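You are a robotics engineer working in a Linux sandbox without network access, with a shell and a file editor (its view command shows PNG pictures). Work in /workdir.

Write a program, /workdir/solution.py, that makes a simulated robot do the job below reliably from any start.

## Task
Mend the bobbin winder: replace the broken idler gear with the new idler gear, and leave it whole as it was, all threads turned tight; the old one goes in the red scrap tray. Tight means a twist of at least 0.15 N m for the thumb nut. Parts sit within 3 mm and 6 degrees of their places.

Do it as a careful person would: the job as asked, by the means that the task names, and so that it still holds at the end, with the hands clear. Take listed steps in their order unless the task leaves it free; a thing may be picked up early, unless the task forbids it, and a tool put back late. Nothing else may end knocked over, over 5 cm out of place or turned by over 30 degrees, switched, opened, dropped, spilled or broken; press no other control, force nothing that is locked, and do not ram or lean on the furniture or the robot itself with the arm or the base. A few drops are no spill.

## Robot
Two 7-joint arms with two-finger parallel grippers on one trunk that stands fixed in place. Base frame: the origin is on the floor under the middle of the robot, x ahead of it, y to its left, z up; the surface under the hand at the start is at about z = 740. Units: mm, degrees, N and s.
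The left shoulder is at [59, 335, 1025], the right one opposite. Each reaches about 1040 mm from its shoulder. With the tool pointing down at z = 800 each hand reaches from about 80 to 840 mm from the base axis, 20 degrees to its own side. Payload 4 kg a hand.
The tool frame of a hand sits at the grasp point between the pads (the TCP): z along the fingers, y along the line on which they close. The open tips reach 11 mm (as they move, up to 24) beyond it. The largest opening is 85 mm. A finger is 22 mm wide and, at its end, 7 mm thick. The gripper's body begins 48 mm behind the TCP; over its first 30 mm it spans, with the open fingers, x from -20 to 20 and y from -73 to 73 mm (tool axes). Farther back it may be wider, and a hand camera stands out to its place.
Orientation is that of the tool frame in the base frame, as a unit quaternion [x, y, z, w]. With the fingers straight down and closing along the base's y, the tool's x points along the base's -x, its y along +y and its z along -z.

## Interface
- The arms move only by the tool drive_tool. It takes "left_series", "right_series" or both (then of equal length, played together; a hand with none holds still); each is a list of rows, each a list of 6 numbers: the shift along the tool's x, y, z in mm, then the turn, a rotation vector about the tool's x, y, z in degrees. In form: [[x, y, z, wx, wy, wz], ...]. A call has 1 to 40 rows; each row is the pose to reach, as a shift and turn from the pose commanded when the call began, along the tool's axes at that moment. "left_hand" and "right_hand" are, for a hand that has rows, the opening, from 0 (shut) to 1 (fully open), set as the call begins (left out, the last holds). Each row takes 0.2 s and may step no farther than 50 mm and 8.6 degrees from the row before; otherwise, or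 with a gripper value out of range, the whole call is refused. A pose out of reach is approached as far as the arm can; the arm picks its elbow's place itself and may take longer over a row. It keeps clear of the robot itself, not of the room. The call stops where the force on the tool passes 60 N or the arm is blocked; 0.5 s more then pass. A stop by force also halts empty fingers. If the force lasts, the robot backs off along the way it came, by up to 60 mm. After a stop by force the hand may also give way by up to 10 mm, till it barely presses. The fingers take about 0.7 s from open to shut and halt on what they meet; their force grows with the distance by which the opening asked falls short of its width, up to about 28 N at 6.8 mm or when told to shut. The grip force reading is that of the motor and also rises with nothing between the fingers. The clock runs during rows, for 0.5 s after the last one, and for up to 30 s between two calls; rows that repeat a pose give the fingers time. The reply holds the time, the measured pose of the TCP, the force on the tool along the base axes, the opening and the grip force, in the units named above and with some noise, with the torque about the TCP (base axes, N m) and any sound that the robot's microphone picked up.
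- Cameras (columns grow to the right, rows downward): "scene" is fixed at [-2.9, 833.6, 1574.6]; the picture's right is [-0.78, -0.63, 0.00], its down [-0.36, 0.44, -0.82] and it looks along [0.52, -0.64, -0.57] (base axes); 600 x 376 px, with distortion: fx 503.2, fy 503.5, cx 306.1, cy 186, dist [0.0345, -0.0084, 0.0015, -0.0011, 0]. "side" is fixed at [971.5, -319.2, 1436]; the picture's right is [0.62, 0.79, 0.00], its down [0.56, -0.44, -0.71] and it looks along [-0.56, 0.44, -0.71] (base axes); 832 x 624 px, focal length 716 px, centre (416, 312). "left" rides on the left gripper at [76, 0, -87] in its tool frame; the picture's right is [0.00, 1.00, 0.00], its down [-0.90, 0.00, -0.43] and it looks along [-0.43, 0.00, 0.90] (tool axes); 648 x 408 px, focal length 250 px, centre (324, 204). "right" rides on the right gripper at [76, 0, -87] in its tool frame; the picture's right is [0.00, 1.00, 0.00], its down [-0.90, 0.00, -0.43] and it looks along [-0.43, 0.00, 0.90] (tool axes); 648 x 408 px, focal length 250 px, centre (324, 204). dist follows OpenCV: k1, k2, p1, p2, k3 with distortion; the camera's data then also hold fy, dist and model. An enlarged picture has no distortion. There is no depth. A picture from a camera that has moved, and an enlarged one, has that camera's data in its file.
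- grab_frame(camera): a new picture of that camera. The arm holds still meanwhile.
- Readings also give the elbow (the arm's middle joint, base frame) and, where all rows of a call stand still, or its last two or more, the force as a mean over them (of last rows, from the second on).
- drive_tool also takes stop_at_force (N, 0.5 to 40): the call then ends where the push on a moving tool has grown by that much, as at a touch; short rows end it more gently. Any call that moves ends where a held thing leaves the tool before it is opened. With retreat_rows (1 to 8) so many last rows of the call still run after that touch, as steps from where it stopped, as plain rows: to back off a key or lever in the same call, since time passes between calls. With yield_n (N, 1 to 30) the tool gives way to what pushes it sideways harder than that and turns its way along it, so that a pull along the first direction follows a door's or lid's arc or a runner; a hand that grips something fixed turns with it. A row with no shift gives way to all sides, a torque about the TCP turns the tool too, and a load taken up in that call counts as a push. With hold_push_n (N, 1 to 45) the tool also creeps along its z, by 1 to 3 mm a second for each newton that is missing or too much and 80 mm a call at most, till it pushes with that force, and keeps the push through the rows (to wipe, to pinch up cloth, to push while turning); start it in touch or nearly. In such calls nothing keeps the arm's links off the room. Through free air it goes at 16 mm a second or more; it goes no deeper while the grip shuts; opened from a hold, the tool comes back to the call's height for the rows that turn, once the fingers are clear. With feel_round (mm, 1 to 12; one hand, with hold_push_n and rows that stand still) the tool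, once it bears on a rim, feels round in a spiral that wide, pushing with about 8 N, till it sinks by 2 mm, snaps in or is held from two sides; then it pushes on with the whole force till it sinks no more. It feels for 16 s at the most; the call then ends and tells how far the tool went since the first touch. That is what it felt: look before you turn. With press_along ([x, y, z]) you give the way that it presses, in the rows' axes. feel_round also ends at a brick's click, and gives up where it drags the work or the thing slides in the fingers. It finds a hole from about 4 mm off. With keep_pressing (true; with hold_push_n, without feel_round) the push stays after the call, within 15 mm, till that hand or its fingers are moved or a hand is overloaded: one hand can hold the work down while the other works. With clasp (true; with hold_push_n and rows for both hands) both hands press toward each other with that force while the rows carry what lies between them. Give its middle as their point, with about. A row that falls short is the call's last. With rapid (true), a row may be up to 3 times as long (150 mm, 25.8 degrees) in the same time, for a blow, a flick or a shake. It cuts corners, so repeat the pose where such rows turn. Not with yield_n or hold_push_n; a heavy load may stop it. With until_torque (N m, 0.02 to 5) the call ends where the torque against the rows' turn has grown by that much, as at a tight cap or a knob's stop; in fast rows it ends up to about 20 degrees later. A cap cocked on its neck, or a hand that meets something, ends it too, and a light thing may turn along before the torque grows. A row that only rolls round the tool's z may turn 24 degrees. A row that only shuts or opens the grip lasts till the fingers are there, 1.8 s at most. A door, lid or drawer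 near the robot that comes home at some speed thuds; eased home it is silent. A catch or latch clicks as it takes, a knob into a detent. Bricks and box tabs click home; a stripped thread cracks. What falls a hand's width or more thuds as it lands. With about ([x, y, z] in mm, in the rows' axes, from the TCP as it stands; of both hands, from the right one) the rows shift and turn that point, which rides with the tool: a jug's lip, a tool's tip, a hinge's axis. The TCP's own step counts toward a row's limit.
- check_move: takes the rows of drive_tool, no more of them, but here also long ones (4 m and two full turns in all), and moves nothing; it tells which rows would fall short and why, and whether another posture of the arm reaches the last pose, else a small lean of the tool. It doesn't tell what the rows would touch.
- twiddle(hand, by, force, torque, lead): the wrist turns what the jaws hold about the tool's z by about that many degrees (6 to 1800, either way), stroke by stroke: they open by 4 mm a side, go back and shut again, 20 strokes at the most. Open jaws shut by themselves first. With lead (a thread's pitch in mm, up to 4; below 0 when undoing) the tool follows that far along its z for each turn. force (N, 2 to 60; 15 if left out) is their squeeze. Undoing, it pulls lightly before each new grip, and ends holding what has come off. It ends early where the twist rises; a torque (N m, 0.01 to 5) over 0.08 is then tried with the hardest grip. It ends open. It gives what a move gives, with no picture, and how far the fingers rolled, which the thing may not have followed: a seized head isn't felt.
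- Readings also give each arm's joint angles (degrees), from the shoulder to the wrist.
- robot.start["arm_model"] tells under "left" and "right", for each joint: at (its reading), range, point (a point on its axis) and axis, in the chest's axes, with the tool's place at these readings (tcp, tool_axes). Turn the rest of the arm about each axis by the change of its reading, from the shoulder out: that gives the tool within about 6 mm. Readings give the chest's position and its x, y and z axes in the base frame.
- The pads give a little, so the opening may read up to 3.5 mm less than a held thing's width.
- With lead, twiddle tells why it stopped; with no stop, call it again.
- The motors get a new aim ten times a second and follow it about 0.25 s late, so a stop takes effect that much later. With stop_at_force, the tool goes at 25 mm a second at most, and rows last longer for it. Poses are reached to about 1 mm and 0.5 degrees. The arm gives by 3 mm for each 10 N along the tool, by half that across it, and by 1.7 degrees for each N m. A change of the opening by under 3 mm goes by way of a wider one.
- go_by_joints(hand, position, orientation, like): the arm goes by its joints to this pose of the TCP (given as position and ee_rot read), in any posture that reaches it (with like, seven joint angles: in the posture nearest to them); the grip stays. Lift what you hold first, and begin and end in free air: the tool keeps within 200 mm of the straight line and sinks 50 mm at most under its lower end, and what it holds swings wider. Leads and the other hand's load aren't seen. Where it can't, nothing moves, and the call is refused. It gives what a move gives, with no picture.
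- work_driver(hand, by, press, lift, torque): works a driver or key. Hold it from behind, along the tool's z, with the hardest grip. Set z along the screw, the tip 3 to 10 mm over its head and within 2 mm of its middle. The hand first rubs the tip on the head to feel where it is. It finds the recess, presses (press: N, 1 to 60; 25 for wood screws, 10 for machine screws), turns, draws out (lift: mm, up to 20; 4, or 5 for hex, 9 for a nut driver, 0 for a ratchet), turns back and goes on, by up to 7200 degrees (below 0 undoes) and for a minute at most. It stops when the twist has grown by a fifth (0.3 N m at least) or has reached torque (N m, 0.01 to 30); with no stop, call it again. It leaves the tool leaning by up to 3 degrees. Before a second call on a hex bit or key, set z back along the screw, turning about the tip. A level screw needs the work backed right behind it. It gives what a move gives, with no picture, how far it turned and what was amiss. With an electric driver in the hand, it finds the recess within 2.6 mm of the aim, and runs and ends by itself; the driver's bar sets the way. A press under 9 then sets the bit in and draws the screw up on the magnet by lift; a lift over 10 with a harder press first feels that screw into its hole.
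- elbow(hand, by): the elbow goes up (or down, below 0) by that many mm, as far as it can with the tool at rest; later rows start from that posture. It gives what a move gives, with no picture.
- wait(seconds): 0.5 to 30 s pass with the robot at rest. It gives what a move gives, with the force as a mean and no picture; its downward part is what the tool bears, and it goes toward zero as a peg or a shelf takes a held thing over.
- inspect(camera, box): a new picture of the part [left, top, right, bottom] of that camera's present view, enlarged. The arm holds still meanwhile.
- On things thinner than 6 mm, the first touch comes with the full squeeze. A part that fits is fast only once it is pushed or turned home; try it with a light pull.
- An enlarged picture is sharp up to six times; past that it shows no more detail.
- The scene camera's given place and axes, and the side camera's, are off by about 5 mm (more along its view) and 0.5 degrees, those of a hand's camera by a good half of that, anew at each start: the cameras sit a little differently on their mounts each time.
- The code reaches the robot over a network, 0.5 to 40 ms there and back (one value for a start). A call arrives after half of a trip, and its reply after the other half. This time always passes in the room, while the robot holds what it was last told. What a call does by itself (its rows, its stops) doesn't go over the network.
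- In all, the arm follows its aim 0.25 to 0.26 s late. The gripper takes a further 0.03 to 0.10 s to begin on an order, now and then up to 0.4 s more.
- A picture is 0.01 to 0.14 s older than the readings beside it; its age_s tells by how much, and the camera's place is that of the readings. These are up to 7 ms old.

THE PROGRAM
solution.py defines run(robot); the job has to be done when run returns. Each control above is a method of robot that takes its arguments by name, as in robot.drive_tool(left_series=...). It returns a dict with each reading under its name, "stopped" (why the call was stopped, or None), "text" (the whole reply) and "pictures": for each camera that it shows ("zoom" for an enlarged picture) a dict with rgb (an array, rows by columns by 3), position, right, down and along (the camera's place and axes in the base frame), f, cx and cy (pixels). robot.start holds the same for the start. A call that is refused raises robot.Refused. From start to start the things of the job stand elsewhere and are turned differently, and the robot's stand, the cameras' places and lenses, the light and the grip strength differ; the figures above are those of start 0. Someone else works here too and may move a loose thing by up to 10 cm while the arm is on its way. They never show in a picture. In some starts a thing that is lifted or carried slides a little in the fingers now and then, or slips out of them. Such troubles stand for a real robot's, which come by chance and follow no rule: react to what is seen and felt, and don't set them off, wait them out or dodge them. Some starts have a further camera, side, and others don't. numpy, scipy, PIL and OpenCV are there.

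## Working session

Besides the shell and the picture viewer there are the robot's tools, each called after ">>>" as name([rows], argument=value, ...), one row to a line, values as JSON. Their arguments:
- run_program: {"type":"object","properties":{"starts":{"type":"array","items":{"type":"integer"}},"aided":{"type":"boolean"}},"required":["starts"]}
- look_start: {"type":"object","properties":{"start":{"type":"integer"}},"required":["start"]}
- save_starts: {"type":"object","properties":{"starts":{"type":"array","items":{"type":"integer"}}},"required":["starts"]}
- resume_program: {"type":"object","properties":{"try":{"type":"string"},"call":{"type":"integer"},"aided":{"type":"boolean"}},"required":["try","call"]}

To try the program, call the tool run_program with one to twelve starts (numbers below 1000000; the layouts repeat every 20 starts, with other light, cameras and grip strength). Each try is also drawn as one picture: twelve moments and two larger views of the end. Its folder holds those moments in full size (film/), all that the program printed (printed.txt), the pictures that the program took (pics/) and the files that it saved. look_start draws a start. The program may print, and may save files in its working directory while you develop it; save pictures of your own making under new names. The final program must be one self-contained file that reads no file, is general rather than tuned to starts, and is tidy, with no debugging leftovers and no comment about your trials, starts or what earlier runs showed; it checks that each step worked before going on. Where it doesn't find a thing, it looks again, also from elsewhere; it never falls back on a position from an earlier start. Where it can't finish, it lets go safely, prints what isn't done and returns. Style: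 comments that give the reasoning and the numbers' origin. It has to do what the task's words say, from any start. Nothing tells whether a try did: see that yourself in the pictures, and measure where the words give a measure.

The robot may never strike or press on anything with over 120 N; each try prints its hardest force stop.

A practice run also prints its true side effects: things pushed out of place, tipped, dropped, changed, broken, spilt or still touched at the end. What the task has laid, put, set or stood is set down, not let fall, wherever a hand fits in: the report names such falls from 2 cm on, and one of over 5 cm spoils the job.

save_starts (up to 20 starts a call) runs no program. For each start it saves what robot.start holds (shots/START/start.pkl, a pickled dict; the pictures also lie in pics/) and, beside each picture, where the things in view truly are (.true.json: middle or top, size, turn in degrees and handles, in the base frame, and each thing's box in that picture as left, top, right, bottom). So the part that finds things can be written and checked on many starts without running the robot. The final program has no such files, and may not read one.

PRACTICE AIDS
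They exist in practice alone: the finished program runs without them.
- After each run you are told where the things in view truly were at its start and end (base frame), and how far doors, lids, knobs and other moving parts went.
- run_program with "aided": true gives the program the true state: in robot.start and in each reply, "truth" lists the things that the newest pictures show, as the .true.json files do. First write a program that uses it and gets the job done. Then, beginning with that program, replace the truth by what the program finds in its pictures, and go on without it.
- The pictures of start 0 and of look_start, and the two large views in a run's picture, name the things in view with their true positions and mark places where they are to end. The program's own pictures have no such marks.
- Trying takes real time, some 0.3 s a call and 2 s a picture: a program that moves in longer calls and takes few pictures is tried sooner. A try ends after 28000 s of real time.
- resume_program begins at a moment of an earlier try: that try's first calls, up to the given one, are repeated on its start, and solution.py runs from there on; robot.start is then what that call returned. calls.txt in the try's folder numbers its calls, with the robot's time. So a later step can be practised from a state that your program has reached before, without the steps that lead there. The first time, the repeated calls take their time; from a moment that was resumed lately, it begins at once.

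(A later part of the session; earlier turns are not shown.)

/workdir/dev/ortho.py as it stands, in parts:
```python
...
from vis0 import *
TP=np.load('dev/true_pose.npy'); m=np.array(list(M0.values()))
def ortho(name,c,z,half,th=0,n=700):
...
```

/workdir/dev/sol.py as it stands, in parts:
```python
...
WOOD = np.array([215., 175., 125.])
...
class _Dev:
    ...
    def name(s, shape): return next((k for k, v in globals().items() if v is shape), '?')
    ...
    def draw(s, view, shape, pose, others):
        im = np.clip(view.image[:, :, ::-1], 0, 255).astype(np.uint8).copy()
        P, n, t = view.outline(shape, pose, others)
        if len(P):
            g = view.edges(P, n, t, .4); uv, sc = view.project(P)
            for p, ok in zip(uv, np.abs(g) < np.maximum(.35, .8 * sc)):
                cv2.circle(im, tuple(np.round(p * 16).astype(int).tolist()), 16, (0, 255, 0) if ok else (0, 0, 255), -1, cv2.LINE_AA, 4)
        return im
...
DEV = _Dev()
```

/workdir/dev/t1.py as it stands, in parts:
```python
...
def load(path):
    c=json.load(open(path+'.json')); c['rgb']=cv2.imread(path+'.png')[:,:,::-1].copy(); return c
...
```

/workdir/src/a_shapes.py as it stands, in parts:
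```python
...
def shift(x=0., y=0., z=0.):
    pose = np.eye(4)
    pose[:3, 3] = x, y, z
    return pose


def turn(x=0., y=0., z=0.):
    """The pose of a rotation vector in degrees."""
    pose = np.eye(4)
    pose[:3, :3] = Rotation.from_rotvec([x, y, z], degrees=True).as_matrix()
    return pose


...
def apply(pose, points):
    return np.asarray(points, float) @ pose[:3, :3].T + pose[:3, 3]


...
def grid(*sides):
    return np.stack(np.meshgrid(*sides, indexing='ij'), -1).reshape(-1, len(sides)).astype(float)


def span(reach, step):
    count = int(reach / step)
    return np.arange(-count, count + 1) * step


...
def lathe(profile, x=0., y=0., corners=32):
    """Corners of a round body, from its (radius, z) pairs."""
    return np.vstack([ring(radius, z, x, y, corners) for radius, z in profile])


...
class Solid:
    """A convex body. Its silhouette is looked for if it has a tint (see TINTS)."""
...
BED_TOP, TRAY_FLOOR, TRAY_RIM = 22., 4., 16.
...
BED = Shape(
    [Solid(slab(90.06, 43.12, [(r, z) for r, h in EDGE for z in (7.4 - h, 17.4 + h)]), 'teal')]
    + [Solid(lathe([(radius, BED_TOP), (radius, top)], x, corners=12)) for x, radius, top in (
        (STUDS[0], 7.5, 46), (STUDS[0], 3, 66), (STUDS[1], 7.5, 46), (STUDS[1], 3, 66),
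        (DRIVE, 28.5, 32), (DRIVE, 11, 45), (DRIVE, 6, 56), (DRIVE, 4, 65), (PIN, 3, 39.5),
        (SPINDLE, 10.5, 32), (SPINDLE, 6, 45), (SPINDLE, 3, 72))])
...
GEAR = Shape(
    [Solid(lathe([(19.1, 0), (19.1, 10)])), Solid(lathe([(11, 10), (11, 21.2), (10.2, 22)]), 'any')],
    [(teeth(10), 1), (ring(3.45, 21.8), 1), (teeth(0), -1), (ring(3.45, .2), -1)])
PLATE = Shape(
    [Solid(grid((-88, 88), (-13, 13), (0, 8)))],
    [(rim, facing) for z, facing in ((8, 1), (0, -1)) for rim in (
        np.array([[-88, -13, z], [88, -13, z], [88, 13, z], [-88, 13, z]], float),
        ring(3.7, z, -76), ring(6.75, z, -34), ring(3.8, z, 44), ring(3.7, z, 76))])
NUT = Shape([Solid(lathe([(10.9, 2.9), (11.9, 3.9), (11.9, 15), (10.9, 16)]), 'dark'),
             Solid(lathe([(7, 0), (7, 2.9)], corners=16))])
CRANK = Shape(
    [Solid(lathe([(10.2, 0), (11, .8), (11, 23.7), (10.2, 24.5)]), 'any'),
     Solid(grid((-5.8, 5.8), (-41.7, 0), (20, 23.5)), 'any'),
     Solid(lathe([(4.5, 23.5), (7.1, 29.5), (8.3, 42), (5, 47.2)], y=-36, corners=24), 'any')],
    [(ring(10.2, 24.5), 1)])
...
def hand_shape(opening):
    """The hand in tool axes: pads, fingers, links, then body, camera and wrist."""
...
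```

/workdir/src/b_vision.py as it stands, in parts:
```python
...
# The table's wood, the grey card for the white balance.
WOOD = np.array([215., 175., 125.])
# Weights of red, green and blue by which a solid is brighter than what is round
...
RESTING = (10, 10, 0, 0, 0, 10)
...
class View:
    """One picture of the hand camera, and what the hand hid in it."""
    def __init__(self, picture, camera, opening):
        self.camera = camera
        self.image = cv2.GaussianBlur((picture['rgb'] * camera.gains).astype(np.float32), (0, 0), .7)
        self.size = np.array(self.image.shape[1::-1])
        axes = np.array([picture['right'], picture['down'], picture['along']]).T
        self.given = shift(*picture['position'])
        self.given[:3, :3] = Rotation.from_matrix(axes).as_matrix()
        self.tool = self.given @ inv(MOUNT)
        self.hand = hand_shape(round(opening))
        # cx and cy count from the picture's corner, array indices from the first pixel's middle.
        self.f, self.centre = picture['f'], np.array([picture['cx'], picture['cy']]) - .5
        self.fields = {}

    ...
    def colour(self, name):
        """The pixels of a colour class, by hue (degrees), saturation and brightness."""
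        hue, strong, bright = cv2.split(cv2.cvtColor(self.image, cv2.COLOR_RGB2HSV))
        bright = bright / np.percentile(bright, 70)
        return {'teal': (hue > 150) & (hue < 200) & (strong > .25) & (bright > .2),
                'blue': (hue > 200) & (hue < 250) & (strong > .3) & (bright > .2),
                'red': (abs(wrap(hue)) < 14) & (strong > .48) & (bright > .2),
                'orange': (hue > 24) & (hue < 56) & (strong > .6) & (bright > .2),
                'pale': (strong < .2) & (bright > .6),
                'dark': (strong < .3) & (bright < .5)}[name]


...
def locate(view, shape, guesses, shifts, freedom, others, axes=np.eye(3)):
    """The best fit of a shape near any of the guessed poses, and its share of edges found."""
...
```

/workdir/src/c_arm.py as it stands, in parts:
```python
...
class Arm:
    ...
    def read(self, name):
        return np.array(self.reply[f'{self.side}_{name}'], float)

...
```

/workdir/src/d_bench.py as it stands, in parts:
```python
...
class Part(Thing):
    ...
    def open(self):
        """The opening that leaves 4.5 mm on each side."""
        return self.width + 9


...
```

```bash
                if apart(lookout, self.arm.pose) < 10 and abs(wrap(heading(lookout) - heading(self.arm.pose))) < 10:
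                    continue
                self.travel(lookout)
            if self.bench.spot(thing, self.camera.look()):
                return
        raise Stuck(f'the {thing.name} is nowhere to be seen')

    def calibrate(self):
        """Measure how the camera sits on the hand, from views of the bed from several sides.

        Turning the hand shows the camera's offset across the tool. Leaning it tells the offset
        along the tool from the table's height.
        """
        bench, bed = self.bench, self.bench.bed
        for _ in range(3):
            views = [bench.look_at(BED, bed.pose, 15)]
            middle = apply(bed.pose, (0, 0, BED_TOP))
            easy = self.arm.easy_yaw(middle)
            for side, leans in ((-100, (24, 12)), (-100, (-20, -10)), (0, (0,)), (100, (0,))):
                options = [(k, downward(middle, easy + side, lean) @ shift(-10, 0, -150))
                           for k, lean in enumerate((*leans, 0))]
                pose = self.choose(options, FULL_OPENING, (20,))
                if pose is not None:
                    self.travel(pose)
                    self.arm.set_fingers(FULL_OPENING)
                    views.append(bench.look_at(BED, bed.pose, 12))
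            pose, share = refine(views, BED, bed.pose, (10, 10, 3, 0, 0, 10), bench.others(bed),
                                 mount=(3, 3, 3, .4, .4, .4), reaches=(7, 6, 4, 3, 2, 1, .6, .4))
            DEV.note('calibrated', len(views), DEV.pose(pose), 'share', share, 'mount', as_row(self.camera.error))  #DEV
            if len(views) > 3 and share > bed.sure:
                bed.put(pose)
                bench.table = pose[2, 3]
                return
            self.camera.error = np.eye(4)
            self.travel(OVERVIEW)
            self.find(bed)
        raise Stuck("the camera's mount can't be measured")

    def sight(self, thing, **options):
        """Make sure where a thing is. False if it had to be searched for."""
        if self.bench.check(thing, **options):
            return True
        self.find(thing)
        return False

    # ---- taking parts

    def transfer(self, part, deliver):
        """Bring a part to its place, beginning again from wherever it is if that goes wrong."""
        for _ in range(6):
            try:
                if self.held is not part:
                    self.take(part, deliver == self.mount)
                deliver(part)
                return
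            except Trouble as trouble:
                print(f'{trouble}; trying again')
                DEV.note('TROUBLE', trouble); DEV.truth(part.name.split()[-1])  #DEV
                if not self.held:
                    self.arm.follow([shift(z=60) @ self.arm.pose], opening=part.open, pause=2)
        raise Stuck(f"the {part.name} can't be brought to its place")

    def on_pin(self, part):
        return part.carrier is self.bench.bed and norm(part.local[:2, 3] - part.seat[:2, 3]) < 2.5

    def grip_on_bed(self, part):
        """The tool's pose for a part on its pin. A nut is met where it will be once it is free."""
        bench = self.bench
        seat = bench.bed.pose @ part.seat @ shift(z=THREAD if part in bench.nuts else 0)
        place = apply(seat, (0, 0, part.tips + fingertips(part.width)))
        return downward(place, heading(bench.bed.pose if part.round else seat) + part.yaw)

    def grip_on_table(self, part):
        """The tool's pose for a loose part: as deep a grip as there is room for, upright if in reach."""
        options = []
        for yaw in range(0, 360, 10) if part.round else (part.yaw, part.yaw + 180):
            for lean in (0, 8, -8, 16, -16, 24, -24):
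                # A lean dips one corner of the 22 mm wide fingertips.
                tips = part.tips + 11 * abs(math.sin(math.radians(lean)))
                pose = part.pose @ downward((0, 0, tips), yaw, lean) @ shift(z=-fingertips(part.width))
                lowest = apply(pose, hand_shape(part.width).points)[:, 2].min()
                pose = shift(z=max(0, self.bench.support(pose[:2, 3], part)[1] + 1 - lowest)) @ pose
                backwards = not part.round and yaw != part.yaw
                options.append((2 * abs(lean) + 100 * backwards + self.swing(pose), pose))
        pose = self.choose(options, part.open, (10, 4, 2), part, part.carrier)
        if pose is None:
            raise Stuck(f'the {part.name} lies where the fingers have no room')
        return pose

    def approach(self, part):
        """Bring the open hand over a part and measure where it is; returns the pose to grip it in."""
        bench = self.bench
        for _ in range(5):
            if self.on_pin(part):
                aim = self.grip_on_bed(part)
                self.travel(aim @ shift(z=-BACK), part.open)
                if not self.sight(bench.bed):
                    continue
                if bench.height_on_pin(part) is None:
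                    self.find(part)
                    continue
                if part in (bench.crank, bench.old):
                    # The crank goes back turned as it was, and the new gear's teeth where the old were.
                    part.seat = moved_to(part.local, part.seat[:3, 3])
                    bench.new.seat = bench.old.seat
                return self.grip_on_bed(part)
            aim, believed = self.grip_on_table(part), part.pose
            self.travel(aim @ shift(z=-BACK), part.open)
            if self.sight(part):
                return shift(*(part.pose - believed)[:3, 3]) @ aim if part.round else part.pose @ inv(believed) @ aim
        raise Trouble(f"the {part.name} doesn't stay where it is seen")

    def reach_for(self, grip):
        """Put the open fingers round a part, stopping if they meet anything."""
        if self.arm.follow([grip @ shift(z=-30), grip], step=5, stop_at_force=2 * TOUCH):
            raise Trouble('the fingers met something on their way down')
        self.arm.settle(grip)

    def take(self, part, exactly):
        bench, arm = self.bench, self.arm
        grip, mounted = self.approach(part), self.on_pin(part)
        DEV.note('  take', part.name, DEV.pose(part.pose)); DEV.truth(part.name.split()[-1], 'bed')  #DEV
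        self.reach_for(grip)
        if mounted and part in bench.nuts:
            self.undo(part)
        arm.set_fingers(0)
        DEV.note('  gripped', arm.opening, arm.read('grasp_force'), arm.read('contact_force'))  #DEV
        if abs(arm.opening - part.width) > 4:
            raise Trouble(f'the fingers missed the {part.name}')
        # The pads push the part to the middle between them.
        part.put(part.pose, arm)
        part.local[1, 3] = 0
        if exactly:
            bench.sight_in_hand(part, fresh=True)
        if mounted:
            self.draw_off(part)

    def draw_off(self, part):
        """Lift a part off its pin. The crank is snapped on: pulled slowly, it leaves the winder standing."""
        arm = self.arm
        clear = shift(z=self.bench.table + part.pin + 3 - part.pose[2, 3]) @ arm.pose
        if part is self.bench.crank:
            arm.follow([shift(z=6) @ arm.pose], step=1)
        for _ in range(3):
            stopped = arm.follow([clear], step=3, stop_at_force=2 * TOUCH)
            self.check_grip()
            if not stopped:
                return
        raise Stuck(f"the {part.name} doesn't come off")

    # ---- the nuts' threads

    def roll(self, angle, opening, press=0., rate=23., **options):
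        """Shut or open the fingers, then roll about the tool's axis; above 0 is clockwise from above."""
        count = math.ceil(abs(angle) / rate)
        return self.arm.drive([[0, 0, press, 0, 0, angle * k / count] for k in range(count + 1)], opening, **options)

    def stroke_start(self, nut, way):
        """Roll the open hand to where a stroke uses the middle of the last joint's range."""
        arm = self.arm
        place = self.grip_on_bed(nut)[:3, 3]
        start = downward(place, arm.easy_yaw(place) + way * STROKE / 2)
        arm.follow([start], swing=20, pause=2, opening=nut.open - 1, rapid=True)
        arm.settle(start)

    def undo(self, nut):
        """Unscrew a nut till a light pull lifts it. The hand keeps its height while the nut rises."""
        arm, strokes = self.arm, STROKES + 1
        for _ in range(4):
            self.stroke_start(nut, -1)
            for stroke in range(strokes):
                if stroke:
                    self.roll(STROKE, nut.open - 1)
                self.roll(-STROKE, 0)
                DEV.note('   undo', stroke, arm.read('position'), arm.read('contact_force'), arm.opening)  #DEV
                if arm.opening < nut.width - 5:
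                    raise Trouble('the fingers missed the nut')
            nut.put(self.bench.bed.pose @ nut.seat @ shift(z=THREAD), self.bench.bed)
            level = arm.pose
            if not arm.follow([shift(z=4) @ level], step=1, stop_at_force=TOUCH + 1):
                nut.put(shift(z=arm.pose[2, 3] - level[2, 3]) @ nut.pose, self.bench.bed)
                return
            strokes = 3
        raise Stuck("a thumb nut doesn't come off its stud")

    def tighten(self, nut):
        """Screw a nut down till the wrist feels it tight twice running and it is seen on the plate."""
        arm, bench = self.arm, self.bench
        for _ in range(4):
            grip = self.approach(nut)
            if not self.on_pin(nut):
                self.transfer(nut, self.mount)
                continue
            # All but the last turn or so go fast; a fast stroke would stop too late.
            fast = round((nut.local[2, 3] - nut.seat[2, 3]) * 360 / STROKE)
            fast = STROKES - 1 if fast >= STROKES - 3 else fast - 3
            self.reach_for(grip)
            self.stroke_start(nut, 1)
            for stroke in range(max(fast, 0) + 8):
                # The nut sinks by 0.5 mm a stroke; a little more keeps it on its thread.
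                stopped = self.roll(STROKE, 0, .8, 23 if stroke < fast else 7, until_torque=TIGHT)
                DEV.note('   screw', stroke, arm.read('position'), arm.read('contact_force'), arm.read('wrist_torque'), arm.opening); DEV.truth('nut')  #DEV
                if stopped:
                    break
                self.roll(-STROKE, nut.open - 1, -.8)
            self.stroke_start(nut, 1)
            arm.set_fingers(0)
            tight = self.roll(60, 0, 0, 3, until_torque=.8 * TIGHT)
            DEV.note('   confirm', tight, arm.yaw(arm.pose) - arm.easy_yaw(grip[:3, 3]) - 90, arm.read('wrist_torque')); DEV.truth('nut', 'bed')  #DEV
            arm.follow([shift(z=BACK) @ arm.pose], pause=3, opening=nut.open)
            height = self.sight(bench.bed) and bench.height_on_pin(nut)
            DEV.note('   nut height', height)  #DEV
            if tight and isinstance(height, float) and height < 1.5:
                return
        raise Stuck("a thumb nut doesn't come tight")

    # ---- putting parts down

    def lower(self, goal, further=4.):
        """Go straight down till the part touches; returns how far over the goal that was."""
        arm = self.arm
        for _ in range(3):
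            stopped = arm.follow([shift(z=-further) @ goal], step=2, stop_at_force=TOUCH)
            self.check_grip()
            # A catch that snaps or a chamfer that slides also stops the move, but bears nothing.
            if not stopped or arm.read('contact_force')[2] > 1.5 or arm.pose[2, 3] < goal[2, 3] + 1:
                break
        DEV.note('   lowered', as_row(inv(goal) @ arm.pose), arm.read('contact_force'))  #DEV
        return arm.pose[2, 3] - goal[2, 3]

    def let_go(self, part, pose, carrier):
        arm = self.arm
        arm.ease()
        arm.follow([arm.pose @ shift(z=-BACK)], step=15, pause=3, opening=part.open)
        part.put(pose, carrier)

    def set_down(self, part, goal, carrier=None):
        """Set a part down with the tool at the goal, and see where it has come to lie."""
        self.travel(shift(z=14) @ goal)
        self.lower(goal)
        pose = goal @ part.local
        lowest = apply(pose, part.shape.points)[:, 2].min()
        self.let_go(part, rested(moved_to(turn(z=heading(pose)) @ part.rest, pose[:3, 3]), part.shape, lowest), carrier)
        self.sight(part)
        DEV.note('  set down', part.name, DEV.pose(part.pose)); DEV.truth(part.name.split()[-1])  #DEV

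    def park(self, part):
        """Lay a part on the nearest bit of table with room to spare."""
        here, options = part.pose[:2, 3], []
        for place in grid(span(240, 20), span(240, 20)) + here:
            if place[0] > self.front + 25:
                for angle in range(0, 360, 45):
                    lying = shift(*place) @ turn(z=heading(part.pose) + angle) @ part.rest
                    pose = rested(lying, part.shape, self.bench.table) @ inv(part.local)
                    options.append((.2 * norm(place - here) + self.swing(pose), pose))
        pose = self.choose(options, part.open, (24, 12))
        if pose is None:
            raise Stuck(f'there is no room to lay the {part.name} down')
        self.set_down(part, pose)

    def over(self, holder, part, plan):
        """Carry a part over a tray and make sure that is still there; returns the pose planned."""
        for _ in range(3):
            pose = plan()
            if pose is None:
                return None
            self.travel(shift(z=25) @ pose)
            believed = holder.pose
            if self.sight(holder, slack=10):
                return shift(*(holder.pose - believed)[:3, 3]) @ pose
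        raise Trouble(f"the {holder.name} doesn't stay where it is seen")

    def lay_on_dish(self, plate):
        """Lay the plate across the dish's rim, where the fingers can get a deep grip on it again."""
        dish = self.bench.dish

        def plan():
            poses = [dish.pose @ shift(z=TRAY_RIM) @ turn(z=yaw) @ inv(plate.local) for yaw in range(0, 360, 15)]
            return self.choose([(self.swing(pose), pose) for pose in poses], plate.open, (24, 14, 8), dish)
        pose = self.over(dish, plate, plan)
        if pose is None:
            self.park(plate)
        else:
            self.set_down(plate, pose, dish)

    def scrap(self, gear):
        """Set the broken gear down in the tray, leaning the hand outward if that is far off."""
        tray = self.bench.tray

        def plan():
            outward = tray.pose[:3, 3] - self.arm.shoulder
            axis = np.cross(outward, (0, 0, 1)) / norm(outward[:2])
            options = []
            # The tray's floor is 100 by 80 and the gear 45 across.
            for x, y, yaw, lean in grid((-18, 0, 18), (-9, 0, 9), range(0, 360, 30), range(0, 31, 6)):
                lying = moved_to(turn(*axis * lean) @ turn(z=yaw), apply(tray.pose, (x, y, 0)))
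                pose = rested(lying, GEAR, self.bench.table + TRAY_FLOOR) @ inv(gear.local)
                options.append((3 * lean + .5 * math.hypot(x, y) + self.swing(pose), pose))
            return self.choose(options, gear.open, (10, 4), tray)
        pose = self.over(tray, gear, plan)
        if pose is None:
            raise Stuck('the red tray is out of reach')
        self.set_down(gear, pose, tray)
        if gear.carrier is not tray:
            raise Trouble('the broken gear lies beside the tray')

    def seated(self, part):
        """The tool's pose that brings the held part to its seat, or a nut to its thread's start."""
        bench = self.bench
        seat = bench.bed.pose @ part.seat @ shift(z=THREAD if part in bench.nuts else 0)
        if part.round:
            spare = wrap(heading(bench.bed.pose) + part.yaw - heading(seat @ inv(part.local)))
            seat = seat @ turn(z=part.period * round(spare / part.period))
        return seat @ inv(part.local)

    def mount(self, part):
        """Slide a part onto its pin, and see that it has gone all the way down."""
        arm, bench = self.arm, self.bench
        rest = part.seat[2, 3] + (THREAD if part in bench.nuts else 0)
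        for attempt in range(5):
            # The spindle, the highest pin, ends at 72.
            self.travel(shift(z=80 - rest) @ self.seated(part))
            if not self.sight(bench.bed):
                continue
            bench.sight_in_hand(part, fresh=False)
            goal = self.seated(part)
            above = shift(z=part.pin + 2.5 - rest) @ goal
            arm.follow([above], step=5, stop_at_force=TOUCH)
            arm.settle(above)
            DEV.truth(part.name.split()[-1], 'bed')  #DEV
            short = self.lower(goal)
            if short > 2:
                arm.ease()
                arm.drive([np.zeros(6)] * 2, hold_push_n=8, feel_round=4)
                DEV.note('   felt', as_row(inv(goal) @ arm.pose), arm.read('contact_force'))  #DEV
                self.check_grip()
                short = arm.pose[2, 3] - goal[2, 3]
            if short < 2:
                break
        else:
            raise Trouble(f"the {part.name} doesn't go onto its pin")
        if part is bench.crank:
            arm.follow([shift(z=-5) @ arm.pose], step=1, stop_at_force=8)
        self.let_go(part, goal @ part.local, bench.bed)
        height = self.sight(bench.bed) and bench.height_on_pin(part)
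        DEV.note('  mounted', part.name, height, DEV.pose(part.local)); DEV.truth(part.name.split()[-1], 'bed')  #DEV
        if not isinstance(height, float) or height + part.seat[2, 3] - rest > 2:
            raise Trouble(f"the {part.name} isn't seen on its seat")

    def withdraw(self):
        """Set down what the hand still holds, and leave the hand clear of everything."""
        try:
            if self.held:
                self.park(self.held)
        except (Trouble, Stuck):
            self.arm.follow([shift(z=-150) @ self.arm.pose], step=3, stop_at_force=TOUCH)
        arm = self.arm
        arm.follow([shift(z=max(0, self.bench.table + 220 - arm.pose[2, 3])) @ arm.pose],
                   pause=3, opening=min(arm.opening + 10, FULL_OPENING))


def run(robot):
    robot = DEV.wrap(robot)  #DEV
    job = Job(robot)
    steps = job.steps()
    try:
        while steps:
            DEV.note('STEP', steps[0][0])  #DEV
            steps[0][1]()
            steps.pop(0)
        print('The bobbin winder is mended.')
    except (Trouble, Stuck, robot.Refused) as why:
        print(f'Stopped: {why}. Not done: ' + ', '.join(name for name, _ in steps) + '.')
        DEV.note('STOPPED', why)  #DEV
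    except Exception:  #DEV
        import traceback; DEV.note('CRASH', traceback.format_exc()); print('CRASH')  #DEV
    job.withdraw()
    DEV.note('END'); DEV.close()  #DEV
E
cat > ../dev/build.py <<'E'
import sys, glob
final = len(sys.argv) > 1 and sys.argv[1] == 'final'
src = ''.join(open(f).read() for f in sorted(glob.glob('/workdir/src/[a-e]_*.py')))
if final:
    src = ''.join(l for l in src.splitlines(True) if not l.rstrip().endswith('#DEV'))
    assert 'DEV' not in src
    open('/workdir/solution.py', 'w').write(src)
else:
    src += open('/workdir/src/z_dev.py').read()
    open('/workdir/dev/sol.py', 'w').write(src)
    if len(sys.argv) > 1 and sys.argv[1] != 'dev': src += open(sys.argv[1]).read()
    open('/workdir/solution.py', 'w').write(src)
print(len(src.splitlines()), 'lines')
E
cd ..; python3 dev/build.py
cat > dev/t1.py <<'E'
"""offline: survey on saved wide pictures (zoom emulated by cropping)"""
import sys, json, glob, time, pickle; sys.path.insert(0,'dev')
from sol import *
def load(path):
    c=json.load(open(path+'.json')); c['rgb']=cv2.imread(path+'.png')[:,:,::-1].copy(); return c
class Fake:
    def __init__(s, pic):
        s.pic=pic; s.start=pickle.load(open('shots/0/start.pkl','rb'))
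        T=View(pic,type('C',(),dict(gains=np.ones(3),error=np.eye(4))),85).tool
        s.start['left_position']=T[:3,3]; s.start['left_ee_rot']=Rotation.from_matrix(T[:3,:3]).as_quat()
    def grab_frame(s,camera): return {'pictures':{'left':s.pic}}
    def inspect(s,camera,box): return {'pictures':{'zoom':s.pic}}
if __name__=='__main__':
  ims=[]
  for d in sorted(glob.glob('runs/009*')+glob.glob('runs/010*')):
    fs=glob.glob(d+'/pics/003_left.png')
    if not fs: continue
    t0=time.time()
    J=Job(Fake(load(fs[0][:-4]))); B=J.bench; J.camera.balance(); v=J.camera.look()
    out=[]
    ok=B.spot(B.bed,v)
    if ok:
        for p in (B.crank,B.plate,*B.nuts,B.old): p.put(B.bed.pose@p.seat,B.bed)
        B.map_leaflet(v)
    for t in (B.tray,B.dish): B.spot(t,v)
    print(d,[(t.name,DEV.pose(t.pose)) for t in (B.bed,B.tray,B.dish) if t.local is not None],[np.round(b) for b in B.blobs(B.new,v)],round(time.time()-t0,1))
    im=np.clip(v.image[:,:,::-1],0,255).astype(np.uint8)//2
    for n,c in dict(teal=(255,255,0),blue=(255,0,0),red=(0,0,255),orange=(0,165,255),pale=(255,255,255),dark=(255,0,255)).items(): im[v.colour(n)]=c
    for s in v.hand.solids: cv2.polylines(im,[cv2.convexHull(np.clip(v.project(apply(v.tool,s.points))[0],-9999,9999).round().astype(np.int32))],True,(0,255,0))
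    h=cv2.resize(np.clip((B.heights(0)-740)*3,0,255).astype(np.uint8)[50:500,100:700],(260,195)); im[213:,388:]=h[...,None]
    ims.append(im)
  while len(ims)%3: ims.append(ims[0]*0)
  cv2.imwrite('v/m.jpg',np.vstack([np.hstack(ims[r:r+3]) for r in range(0,9,3)]))
E
python3 dev/t1.py
```

```text
1325 lines
runs/009_start21 [('winder', '(461.1 69.8 737.2 | -61.3 t0.0)'), ('red tray', '(485.1 -195.3 740.0 | 81.3 t0.0)'), ('blue dish', '(407.4 308.2 740.0 | 79.2 t0.0)')] [array([305., 204.]), array([717., 824.]), array([569., 772.]), array([615., -69.])] 1.1
runs/009_start31 [('winder', '(666.1 54.9 737.2 | -101.9 t0.0)'), ('red tray', '(448.1 -95.9 740.0 | 138.1 t0.0)'), ('blue dish', '(588.3 279.3 740.0 | 107.6 t0.0)')] [array([509.,  83.]), array([701., 711.])] 1.4
runs/009_start38 [('winder', '(472.8 -66.7 737.2 | -89.2 t0.0)'), ('red tray', '(587.7 -192.1 740.0 | 90.9 t0.0)'), ('blue dish', '(501.9 311.4 740.0 | 90.3 t0.0)')] [array([711., 116.]), array([436.,  97.]), array([776., -49.]), array([842., 838.])] 1.3
runs/010_start0 [('winder', '(553.9 112.4 737.2 | -105.6 t0.0)'), ('red tray', '(589.3 -161.4 740.0 | 100.6 t0.0)'), ('blue dish', '(535.8 359.2 740.0 | 78.8 t0.0)')] [array([412.,  49.]), array([812., 849.]), array([652., 816.]), array([505., 121.])] 1.4
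runs/010_start22 [('winder', '(386.4 82.5 737.2 | -108.4 t0.0)'), ('red tray', '(531.3 -109.8 740.0 | 95.5 t0.0)'), ('blue dish', '(471.9 371.7 740.0 | 75.9 t0.0)')] [array([ 228., -185.]), array([356., 296.]), array([624., 811.]), array([760., 857.])] 1.5
runs/010_start23 [('winder', '(467.2 69.3 737.2 | -97.1 t0.0)'), ('red tray', '(421.5 -96.7 740.0 | -2.9 t0.0)'), ('blue dish', '(389.3 312.0 740.0 | 87.3 t0.0)')] [array([729., 839.]), array([768.,  59.]), array([751., 181.]), array([682.,  -1.])] 1.7
runs/010_start24 [('winder', '(346.0 110.6 737.2 | -142.7 t0.0)'), ('red tray', '(492.8 -73.4 740.0 | 102.4 t0.0)'), ('blue dish', '(421.5 420.8 740.0 | 83.1 t0.0)')] [array([496., 287.]), array([402., 442.])] 1.6
runs/010_start25 [('winder', '(469.3 46.3 737.2 | -88.7 t0.0)'), ('red tray', '(616.0 43.8 740.0 | 95.0 t0.0)'), ('blue dish', '(544.0 266.3 740.0 | 83.2 t0.0)')] [array([543., 729.]), array([647., 187.]), array([587., 277.])] 1.5
runs/010_start26 [('winder', '(446.0 80.0 737.2 | -92.2 t0.0)'), ('red tray', '(551.4 -159.7 740.0 | 78.4 t0.0)'), ('blue dish', '(468.8 320.9 740.0 | 82.6 t0.0)')] [array([448., 221.]), array([ 229., -217.]), array([781., 841.])] 1.4
```

View /workdir/v/m.jpg

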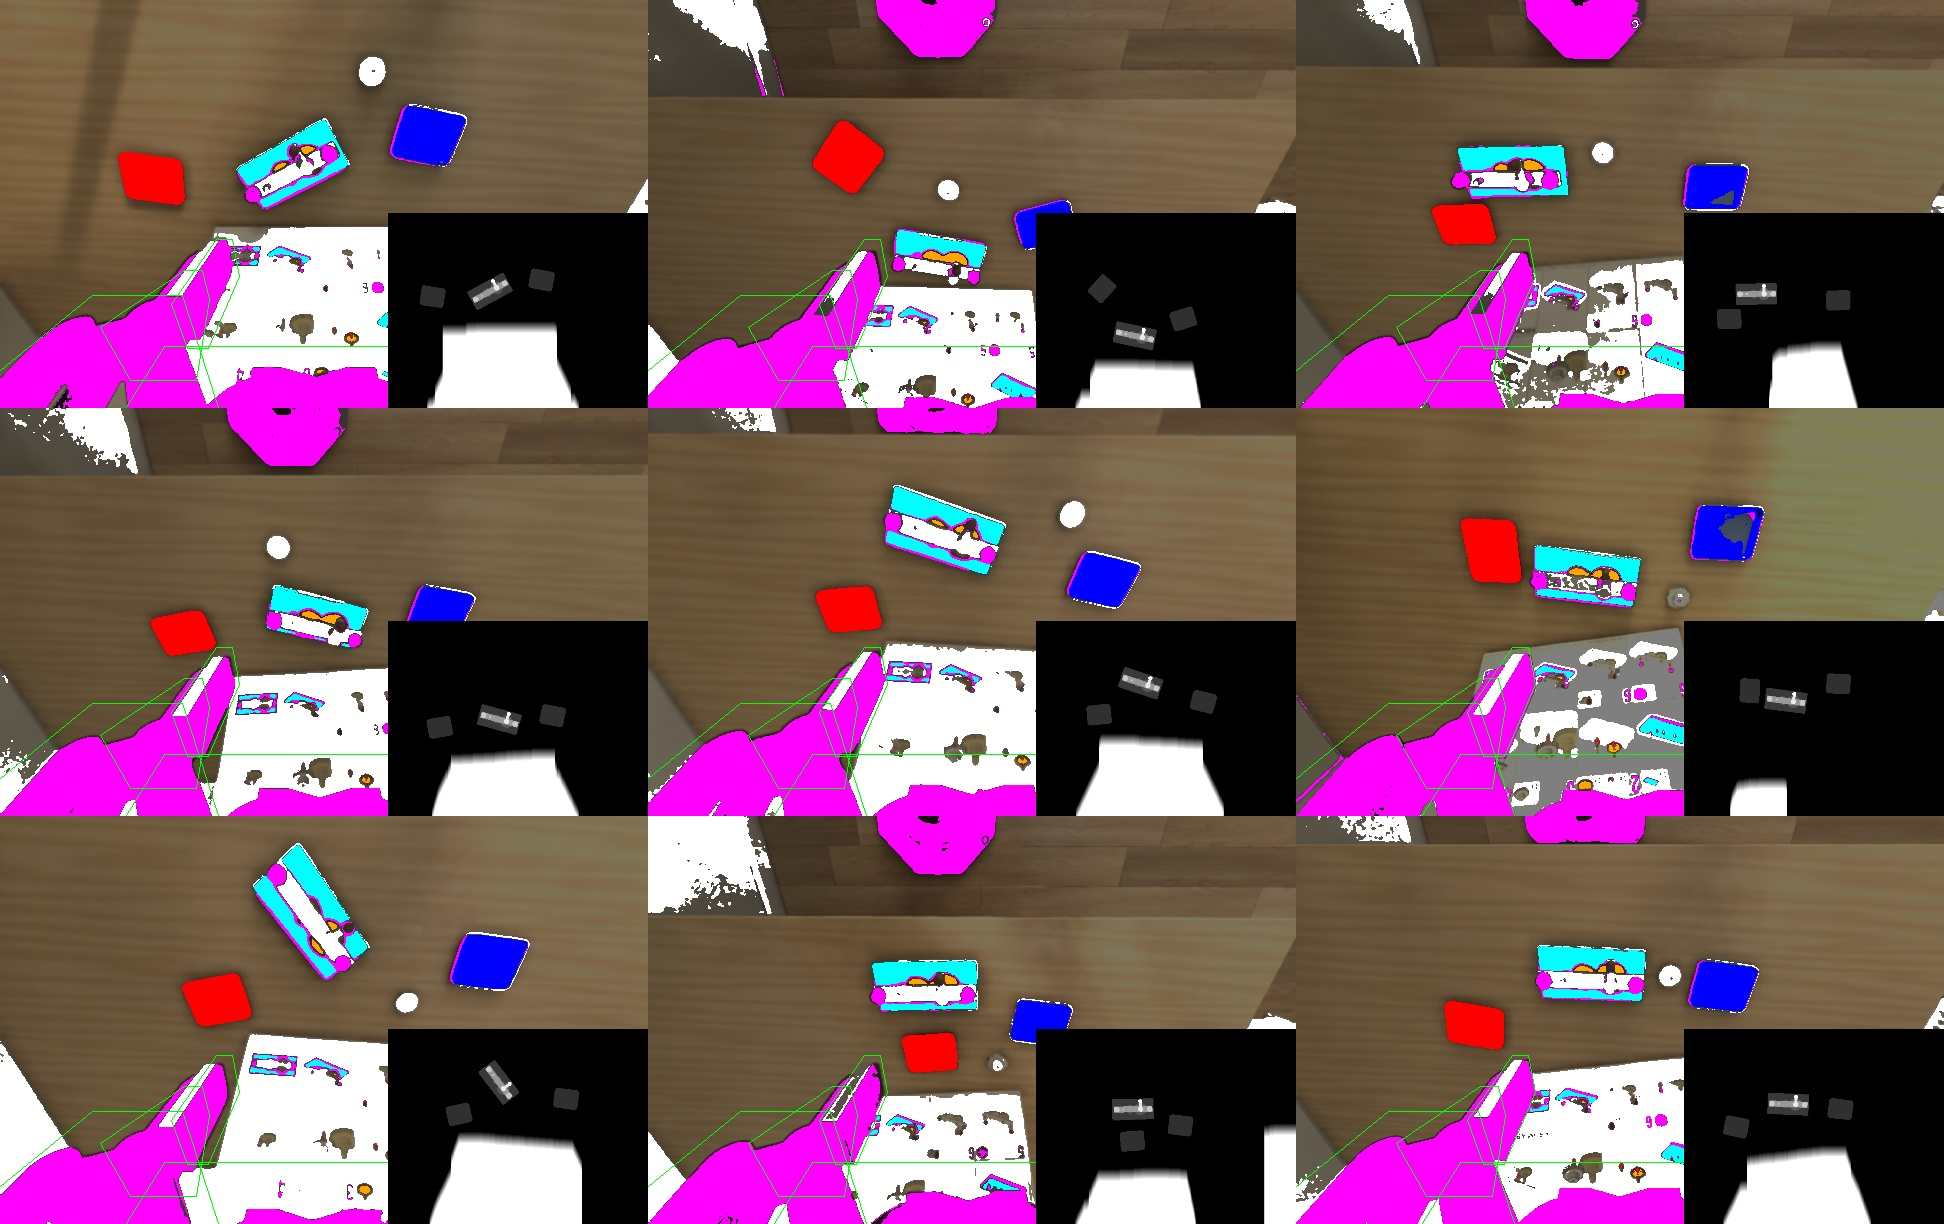

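```bash
cd /workdir; cat > dev/t2.py <<'E'
import sys; sys.path.insert(0,'dev')
from t1 import *
for s in list(range(20)):
    n=f'shots/{s}/pics/'+[f for f in __import__('os').listdir(f'shots/{s}/pics') if f.endswith('left.png')][0][:-4]
    pic=load(n); T={t['name']:t for t in json.load(open(n+'.true.json'))['things']}
    rgb=pic['rgb'].astype(float); wood=np.median(rgb[81:204,108:-108].reshape(-1,3),0)
    def med(name,k=.25):
        if name not in T or 'box' not in T[name]: return np.full(3,np.nan)
        l,t,r,b=T[name]['box']; w,h=r-l,b-t; p=rgb[int(t+h*k):int(b-h*k)+1,int(l+w*k):int(r-w*k)+1].reshape(-1,3); return np.median(p,0)
    f=lambda c:np.round((c/wood*WOOD)[1:]/(c/wood*WOOD)[0],2)
    hand=np.median(rgb[370:400,30:90].reshape(-1,3),0)
    print(s,wood,'gear',med('idler gear'),f(med('idler gear')),'hand',hand,f(hand),'dish',f(med('spares dish')),'tray',f(med('scrap tray')))
E
python3 dev/t2.py
```

```text
0 [220. 186. 145.] gear [238. 235. 225.] [0.95 0.83] hand [73. 70. 68.] [0.92 0.82] dish [1.3 1.7] tray [0.34 0.28]
1 [148. 126. 107.] gear [82. 77. 74.] [0.9  0.73] hand [43. 42. 45.] [0.93 0.84] dish [1.24 1.57] tray [0.32 0.26]
2 [166. 149. 125.] gear [203. 212. 216.] [0.95 0.82] hand [36. 38. 39.] [0.96 0.84] dish [1.23 1.53] tray [0.32 0.26]
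3 [201. 154. 118.] gear [230.  211.5 195. ] [0.98 0.84] hand [68. 60. 56.] [0.94 0.82] dish [1.3  1.64] tray [0.33 0.26]
4 [207. 170. 137.] gear [241. 231. 227.] [0.95 0.83] hand [58. 55. 56.] [0.94 0.85] dish [1.22 1.53] tray [0.32 0.26]
5 [190. 159. 124.] gear [232.5 230.  219.5] [0.96 0.84] hand [66. 64. 62.] [0.94 0.84] dish [1.42 2.  ] tray [0.34 0.28]
6 [162. 140. 119.] gear [226.  226.5 220.5] [0.94 0.77] hand [57. 56. 55.] [0.93 0.76] dish [1.21 1.4 ] tray [0.33 0.25]
7 [185. 159. 128.] gear [238.5 237.5 234. ] [0.94 0.82] hand [59. 58. 58.] [0.93 0.83] dish [1.39 1.89] tray [0.32 0.26]
8 [221. 176. 135.] gear [255. 252. 238.] [1.01 0.89] hand [41.5 37.  36. ] [0.91 0.83] dish [1.28 1.67] tray [0.33 0.26]
9 [200. 172. 142.] gear [235. 235. 231.] [0.95 0.8 ] hand [72. 71. 72.] [0.93 0.82] dish [1.27 1.61] tray [0.34 0.27]
10 [142. 124.  94.] gear [177. 175. 160.] [0.92 0.79] hand [55. 54. 51.] [0.92 0.81] dish [1.33 1.77] tray [0.31 0.25]
11 [192. 159. 122.] gear [202.5 194.  179. ] [0.94 0.81] hand [54. 50. 45.] [0.91 0.76] dish [1.34 1.82] tray [0.33 0.26]
12 [174. 148. 115.] gear [210. 208. 204.] [0.95 0.85] hand [51. 50. 50.] [0.94 0.86] dish [1.29 1.75] tray [0.32 0.26]
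13 [164. 141. 114.] gear [193. 191. 191.] [0.94 0.83] hand [39. 39. 41.] [0.95 0.88] dish [1.24 1.59] tray [0.33 0.27]
14 [174. 150. 112.] gear [173.  174.  166.5] [0.95 0.87] hand [46. 45. 43.] [0.92 0.84] dish [1.47 2.2 ] tray [0.32 0.26]
15 [208. 173. 134.] gear [nan nan nan] [nan nan] hand [51. 47. 43.] [0.9  0.76] dish [1.19 1.46] tray [0.33 0.27]
16 [246. 200. 155.] gear [255. 254. 251.] [1.   0.91] hand [79. 71. 64.] [0.9  0.75] dish [1.37 1.84] tray [0.34 0.27]
17 [183. 155. 125.] gear [189.5 186.5 174.5] [0.95 0.78] hand [50. 49. 47.] [0.94 0.8 ] dish [1.3  1.64] tray [0.33 0.25]
18 [137. 122. 102.] gear [199. 203. 198.] [0.93 0.78] hand [33. 34. 33.] [0.94 0.78] dish [1.26 1.63] tray [0.3  0.22]
19 [220. 189. 152.] gear [251. 251. 247.] [0.95 0.83] hand [78. 76. 76.] [0.92 0.82] dish [1.35 1.82] tray [0.33 0.27]
```

```bash
cd /workdir; cat > dev/t2.py <<'E'
import sys; sys.path.insert(0,'dev')
from t1 import *
for n in sorted(glob.glob('runs/009*/pics/003_left.png')+glob.glob('runs/010*/pics/003_left.png')):
    rgb=load(n[:-4])['rgb'].astype(float); wood=np.median(rgb[81:204,108:-108].reshape(-1,3),0)
    leaf=rgb[300:370,240:400].reshape(-1,3); leaf=np.median(leaf[leaf.sum(1)>np.percentile(leaf.sum(1),50)],0)
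    hand=np.median(np.r_[rgb[350:385,30:70].reshape(-1,3),rgb[350:385,-70:-30].reshape(-1,3)],0)
    f=lambda c:np.round((c/leaf)[1:]/(c/leaf)[0],2)
    w=rgb[100:220,20:-20].reshape(-1,3)/leaf; r=w[:,2]/w[:,0]; 
    print(n[5:16],'leaf',leaf,'wood',wood,f(wood),'hand',hand,f(hand),'B/R pct',np.percentile(r,[10,50,75]).round(2))
E
python3 dev/t2.py
```

```text
009_start21 leaf [255. 255. 255.] wood [204. 172. 133.] [0.84 0.65] hand [68. 67. 64.] [0.99 0.94] B/R pct [0.56 0.65 0.69]
009_start31 leaf [226. 222. 211.] wood [193. 163. 122.] [0.86 0.68] hand [49. 48. 47.] [1.   1.03] B/R pct [0.63 0.68 0.7 ]
009_start38 leaf [255. 245. 242.] wood [227. 188. 155.] [0.86 0.72] hand [62. 59. 60.] [0.99 1.02] B/R pct [0.67 0.72 0.76]
010_start0/ leaf [238. 236. 229.] wood [207. 174. 134.] [0.85 0.67] hand [70. 68. 67.] [0.98 0.99] B/R pct [0.62 0.67 0.69]
010_start22 leaf [213. 205. 201.] wood [164. 136. 109.] [0.86 0.7 ] hand [52. 49. 50.] [0.98 1.02] B/R pct [0.64 0.69 0.72]
010_start23 leaf [231. 221. 216.] wood [145. 120.  99.] [0.87 0.73] hand [55. 52. 53.] [0.99 1.03] B/R pct [0.6  0.66 0.69]
010_start24 leaf [198. 194. 191.] wood [144. 121.  94.] [0.86 0.68] hand [51. 50. 51.] [1.   1.04] B/R pct [0.62 0.66 0.69]
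010_start25 leaf [244. 237. 222.] wood [196. 161. 121.] [0.85 0.68] hand [78. 71. 66.] [0.94 0.93] B/R pct [0.62 0.68 0.73]
010_start26 leaf [242. 242. 241.] wood [192. 164. 131.] [0.85 0.69] hand [70. 69. 70.] [0.99 1.  ] B/R pct [nan nan nan]/workdir/dev/t2.py:8: RuntimeWarning: divide by zero encountered in divide
  w=rgb[100:220,20:-20].reshape(-1,3)/leaf; r=w[:,2]/w[:,0];
/workdir/dev/t2.py:8: RuntimeWarning: invalid value encountered in divide
  w=rgb[100:220,20:-20].reshape(-1,3)/leaf; r=w[:,2]/w[:,0];
```

```bash
cd /workdir; python3 - <<'E'
import re
p='src/b_vision.py'; s=open(p).read()
s=s.replace("WOOD = np.array([215., 175., 125.])","WOOD = np.array([215., 184., 147.])")
s=s.replace("(hue < 250) & (strong > .3)","(hue < 250) & (strong > .22)").replace("(strong > .6) & (bright > .2)","(strong > .55) & (bright > .2)").replace("'pale': (strong < .2) & (bright > .6)","'pale': (strong < .16) & (bright > .6)").replace("'dark': (strong < .3) & (bright < .5)","'dark': (strong < .25) & (bright < .55)")
s=s.replace("        self.hand = hand_shape(round(opening))\n","        self.hand = hand_shape(round(opening))\n        self.opening = opening  #DEV\n")
open(p,'w').write(s)
p='src/a_shapes.py'; s=open(p).read()
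s=s.replace("""    + [Solid(lathe([(radius, BED_TOP), (radius, top)], x, corners=12)) for x, radius, top in (
""","""    + [Solid(lathe([(radius, 0), (radius, top)], x, corners=12)) for x, radius, top in (
""")
open(p,'w').write(s)
E
python3 dev/build.py; cat > dev/t3.py <<'E'
import sys; sys.path.insert(0,'dev')
from t1 import *
cam=type('C',(),dict(gains=np.array([1.,1,1.03]),error=shift(1.18,-1.29,.3)@turn(.15,.07,.18)))
TP=np.load('dev/true_pose.npy')[0]; bed=shift(TP[0],TP[1],740)@turn(z=TP[2])
ims=[]
def V(n,o): return View(load(f'runs/00{n[0]}_start0/pics/{n[2:]}'),cam,o)
def T(n,o,shape,z,yaws,reach=6,others=[],place=None,free=RESTING,rest=np.eye(4)):
    v=V(n,o); t0=time.time()
    if place is None: place=v.tool[:2,3]
    g=[shift(*place,z)@turn(z=y)@rest for y in yaws]
    pose,sh=locate(v,shape,g,grid(span(reach,reach/11),span(reach,reach/11),(0,)),free,others)
    print(n,DEV.name(shape),DEV.pose(pose),'in tool',DEV.pose(inv(v.tool)@pose),round(sh,2),round(time.time()-t0,2))
    im=cv2.resize(DEV.draw(v,shape,pose,others),(648,408)); cv2.putText(im,'%s %.2f'%(n,sh),(4,400),0,.6,(255,0,255),2); ims.append(im); return pose
def zin(n,d): return V(n,22).tool[2,3]-d
G=span(6.4,3.2); th=TP[2]
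T('7/088_zoom',31,NUT,740,[0])
T('7/081_zoom',22,NUT,zin('7/081_zoom',24.5),[0],3,free=(2,2,1,0,0,0))
T('8/333_zoom',22,NUT,zin('8/333_zoom',24.5),[0],3,free=(2,2,1,0,0,0))
T('7/222_zoom',40,GEAR,740,G)
T('7/225_zoom',22,GEAR,zin('7/225_zoom',37),G,3,free=(2,2,1,0,0,5))
T('8/239_zoom',32,GEAR,762,G,others=[(BED,bed)],place=apply(bed,(13,0,0))[:2])
T('7/174_zoom',32,GEAR,762,G,others=[(BED,bed)],place=apply(bed,(13,0,0))[:2])
T('7/205_zoom',32,GEAR,744,G)
T('7/162_left',26,PLATE,zin('7/162_left',24.8),[th],3,free=(2,2,1,0,1,5))
T('7/154_left',36,PLATE,786,[th],3,others=[(BED,bed)],place=apply(bed,(-1,0,0))[:2])
T('7/162_left',26,BED,740,[th],6,others=[(PLATE,shift(z=28)@bed@shift(-1,0,46))],place=TP[:2])
T('7/018_zoom',22,CRANK,zin('7/018_zoom',31),[th],3,free=(2,2,1,0,1,5))
cv2.imwrite('v/m.jpg',np.vstack([np.hstack(ims[r:r+3]) for r in range(0,len(ims),3)]))
E
python3 dev/t3.py
```

```text
1326 lines
7/088_zoom NUT (400.6 279.5 740.0 | -1.2 t0.0) in tool (-0.9 1.2 93.2 | -104.0 t179.9) 0.83 0.05
7/081_zoom NUT (568.0 194.0 862.1 | -0.0 t0.0) in tool (3.8 -0.1 24.6 | -105.5 t179.6) 0.45 0.05
8/333_zoom NUT (528.9 45.7 814.8 | -0.0 t0.0) in tool (2.9 -0.2 25.4 | -105.2 t179.7) 0.48 0.05
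7/222_zoom GEAR (410.0 50.8 740.0 | 5.9 t0.0) in tool (-0.1 0.1 38.1 | 68.6 t179.9) 0.96 0.17
7/225_zoom GEAR (408.8 51.1 840.9 | 3.2 t0.0) in tool (0.0 -0.0 38.0 | 71.4 t179.9) 0.92 0.15
8/239_zoom GEAR (543.8 102.4 762.0 | 4.2 t0.0) in tool (-0.0 -0.5 82.9 | 70.4 t179.9) 0.99 0.24
7/174_zoom GEAR (543.9 101.8 762.0 | -2.4 t0.0) in tool (20.2 -15.0 118.7 | -13.1 t179.8) 0.72 0.15
7/205_zoom GEAR (574.4 -139.8 744.0 | 6.4 t0.0) in tool (1.0 0.5 96.5 | 38.5 t179.7) 0.85 0.16
7/162_left PLATE (548.4 116.2 855.1 | -105.3 t0.1) in tool (1.4 0.1 24.5 | 180.0 t179.9) 0.9 0.05
7/154_left PLATE (548.2 115.2 786.0 | -105.2 t0.0) in tool (1.4 0.0 25.3 | 179.9 t179.9) 0.89 0.04
7/162_left BED (546.0 111.0 740.0 | -105.3 t0.0) in tool (7.2 1.3 139.5 | 179.9 t179.8) 0.86 0.04
7/018_zoom CRANK (557.8 149.0 864.0 | -105.7 t0.6) in tool (-0.0 0.1 30.4 | 90.5 t179.5) 0.9 0.04
```

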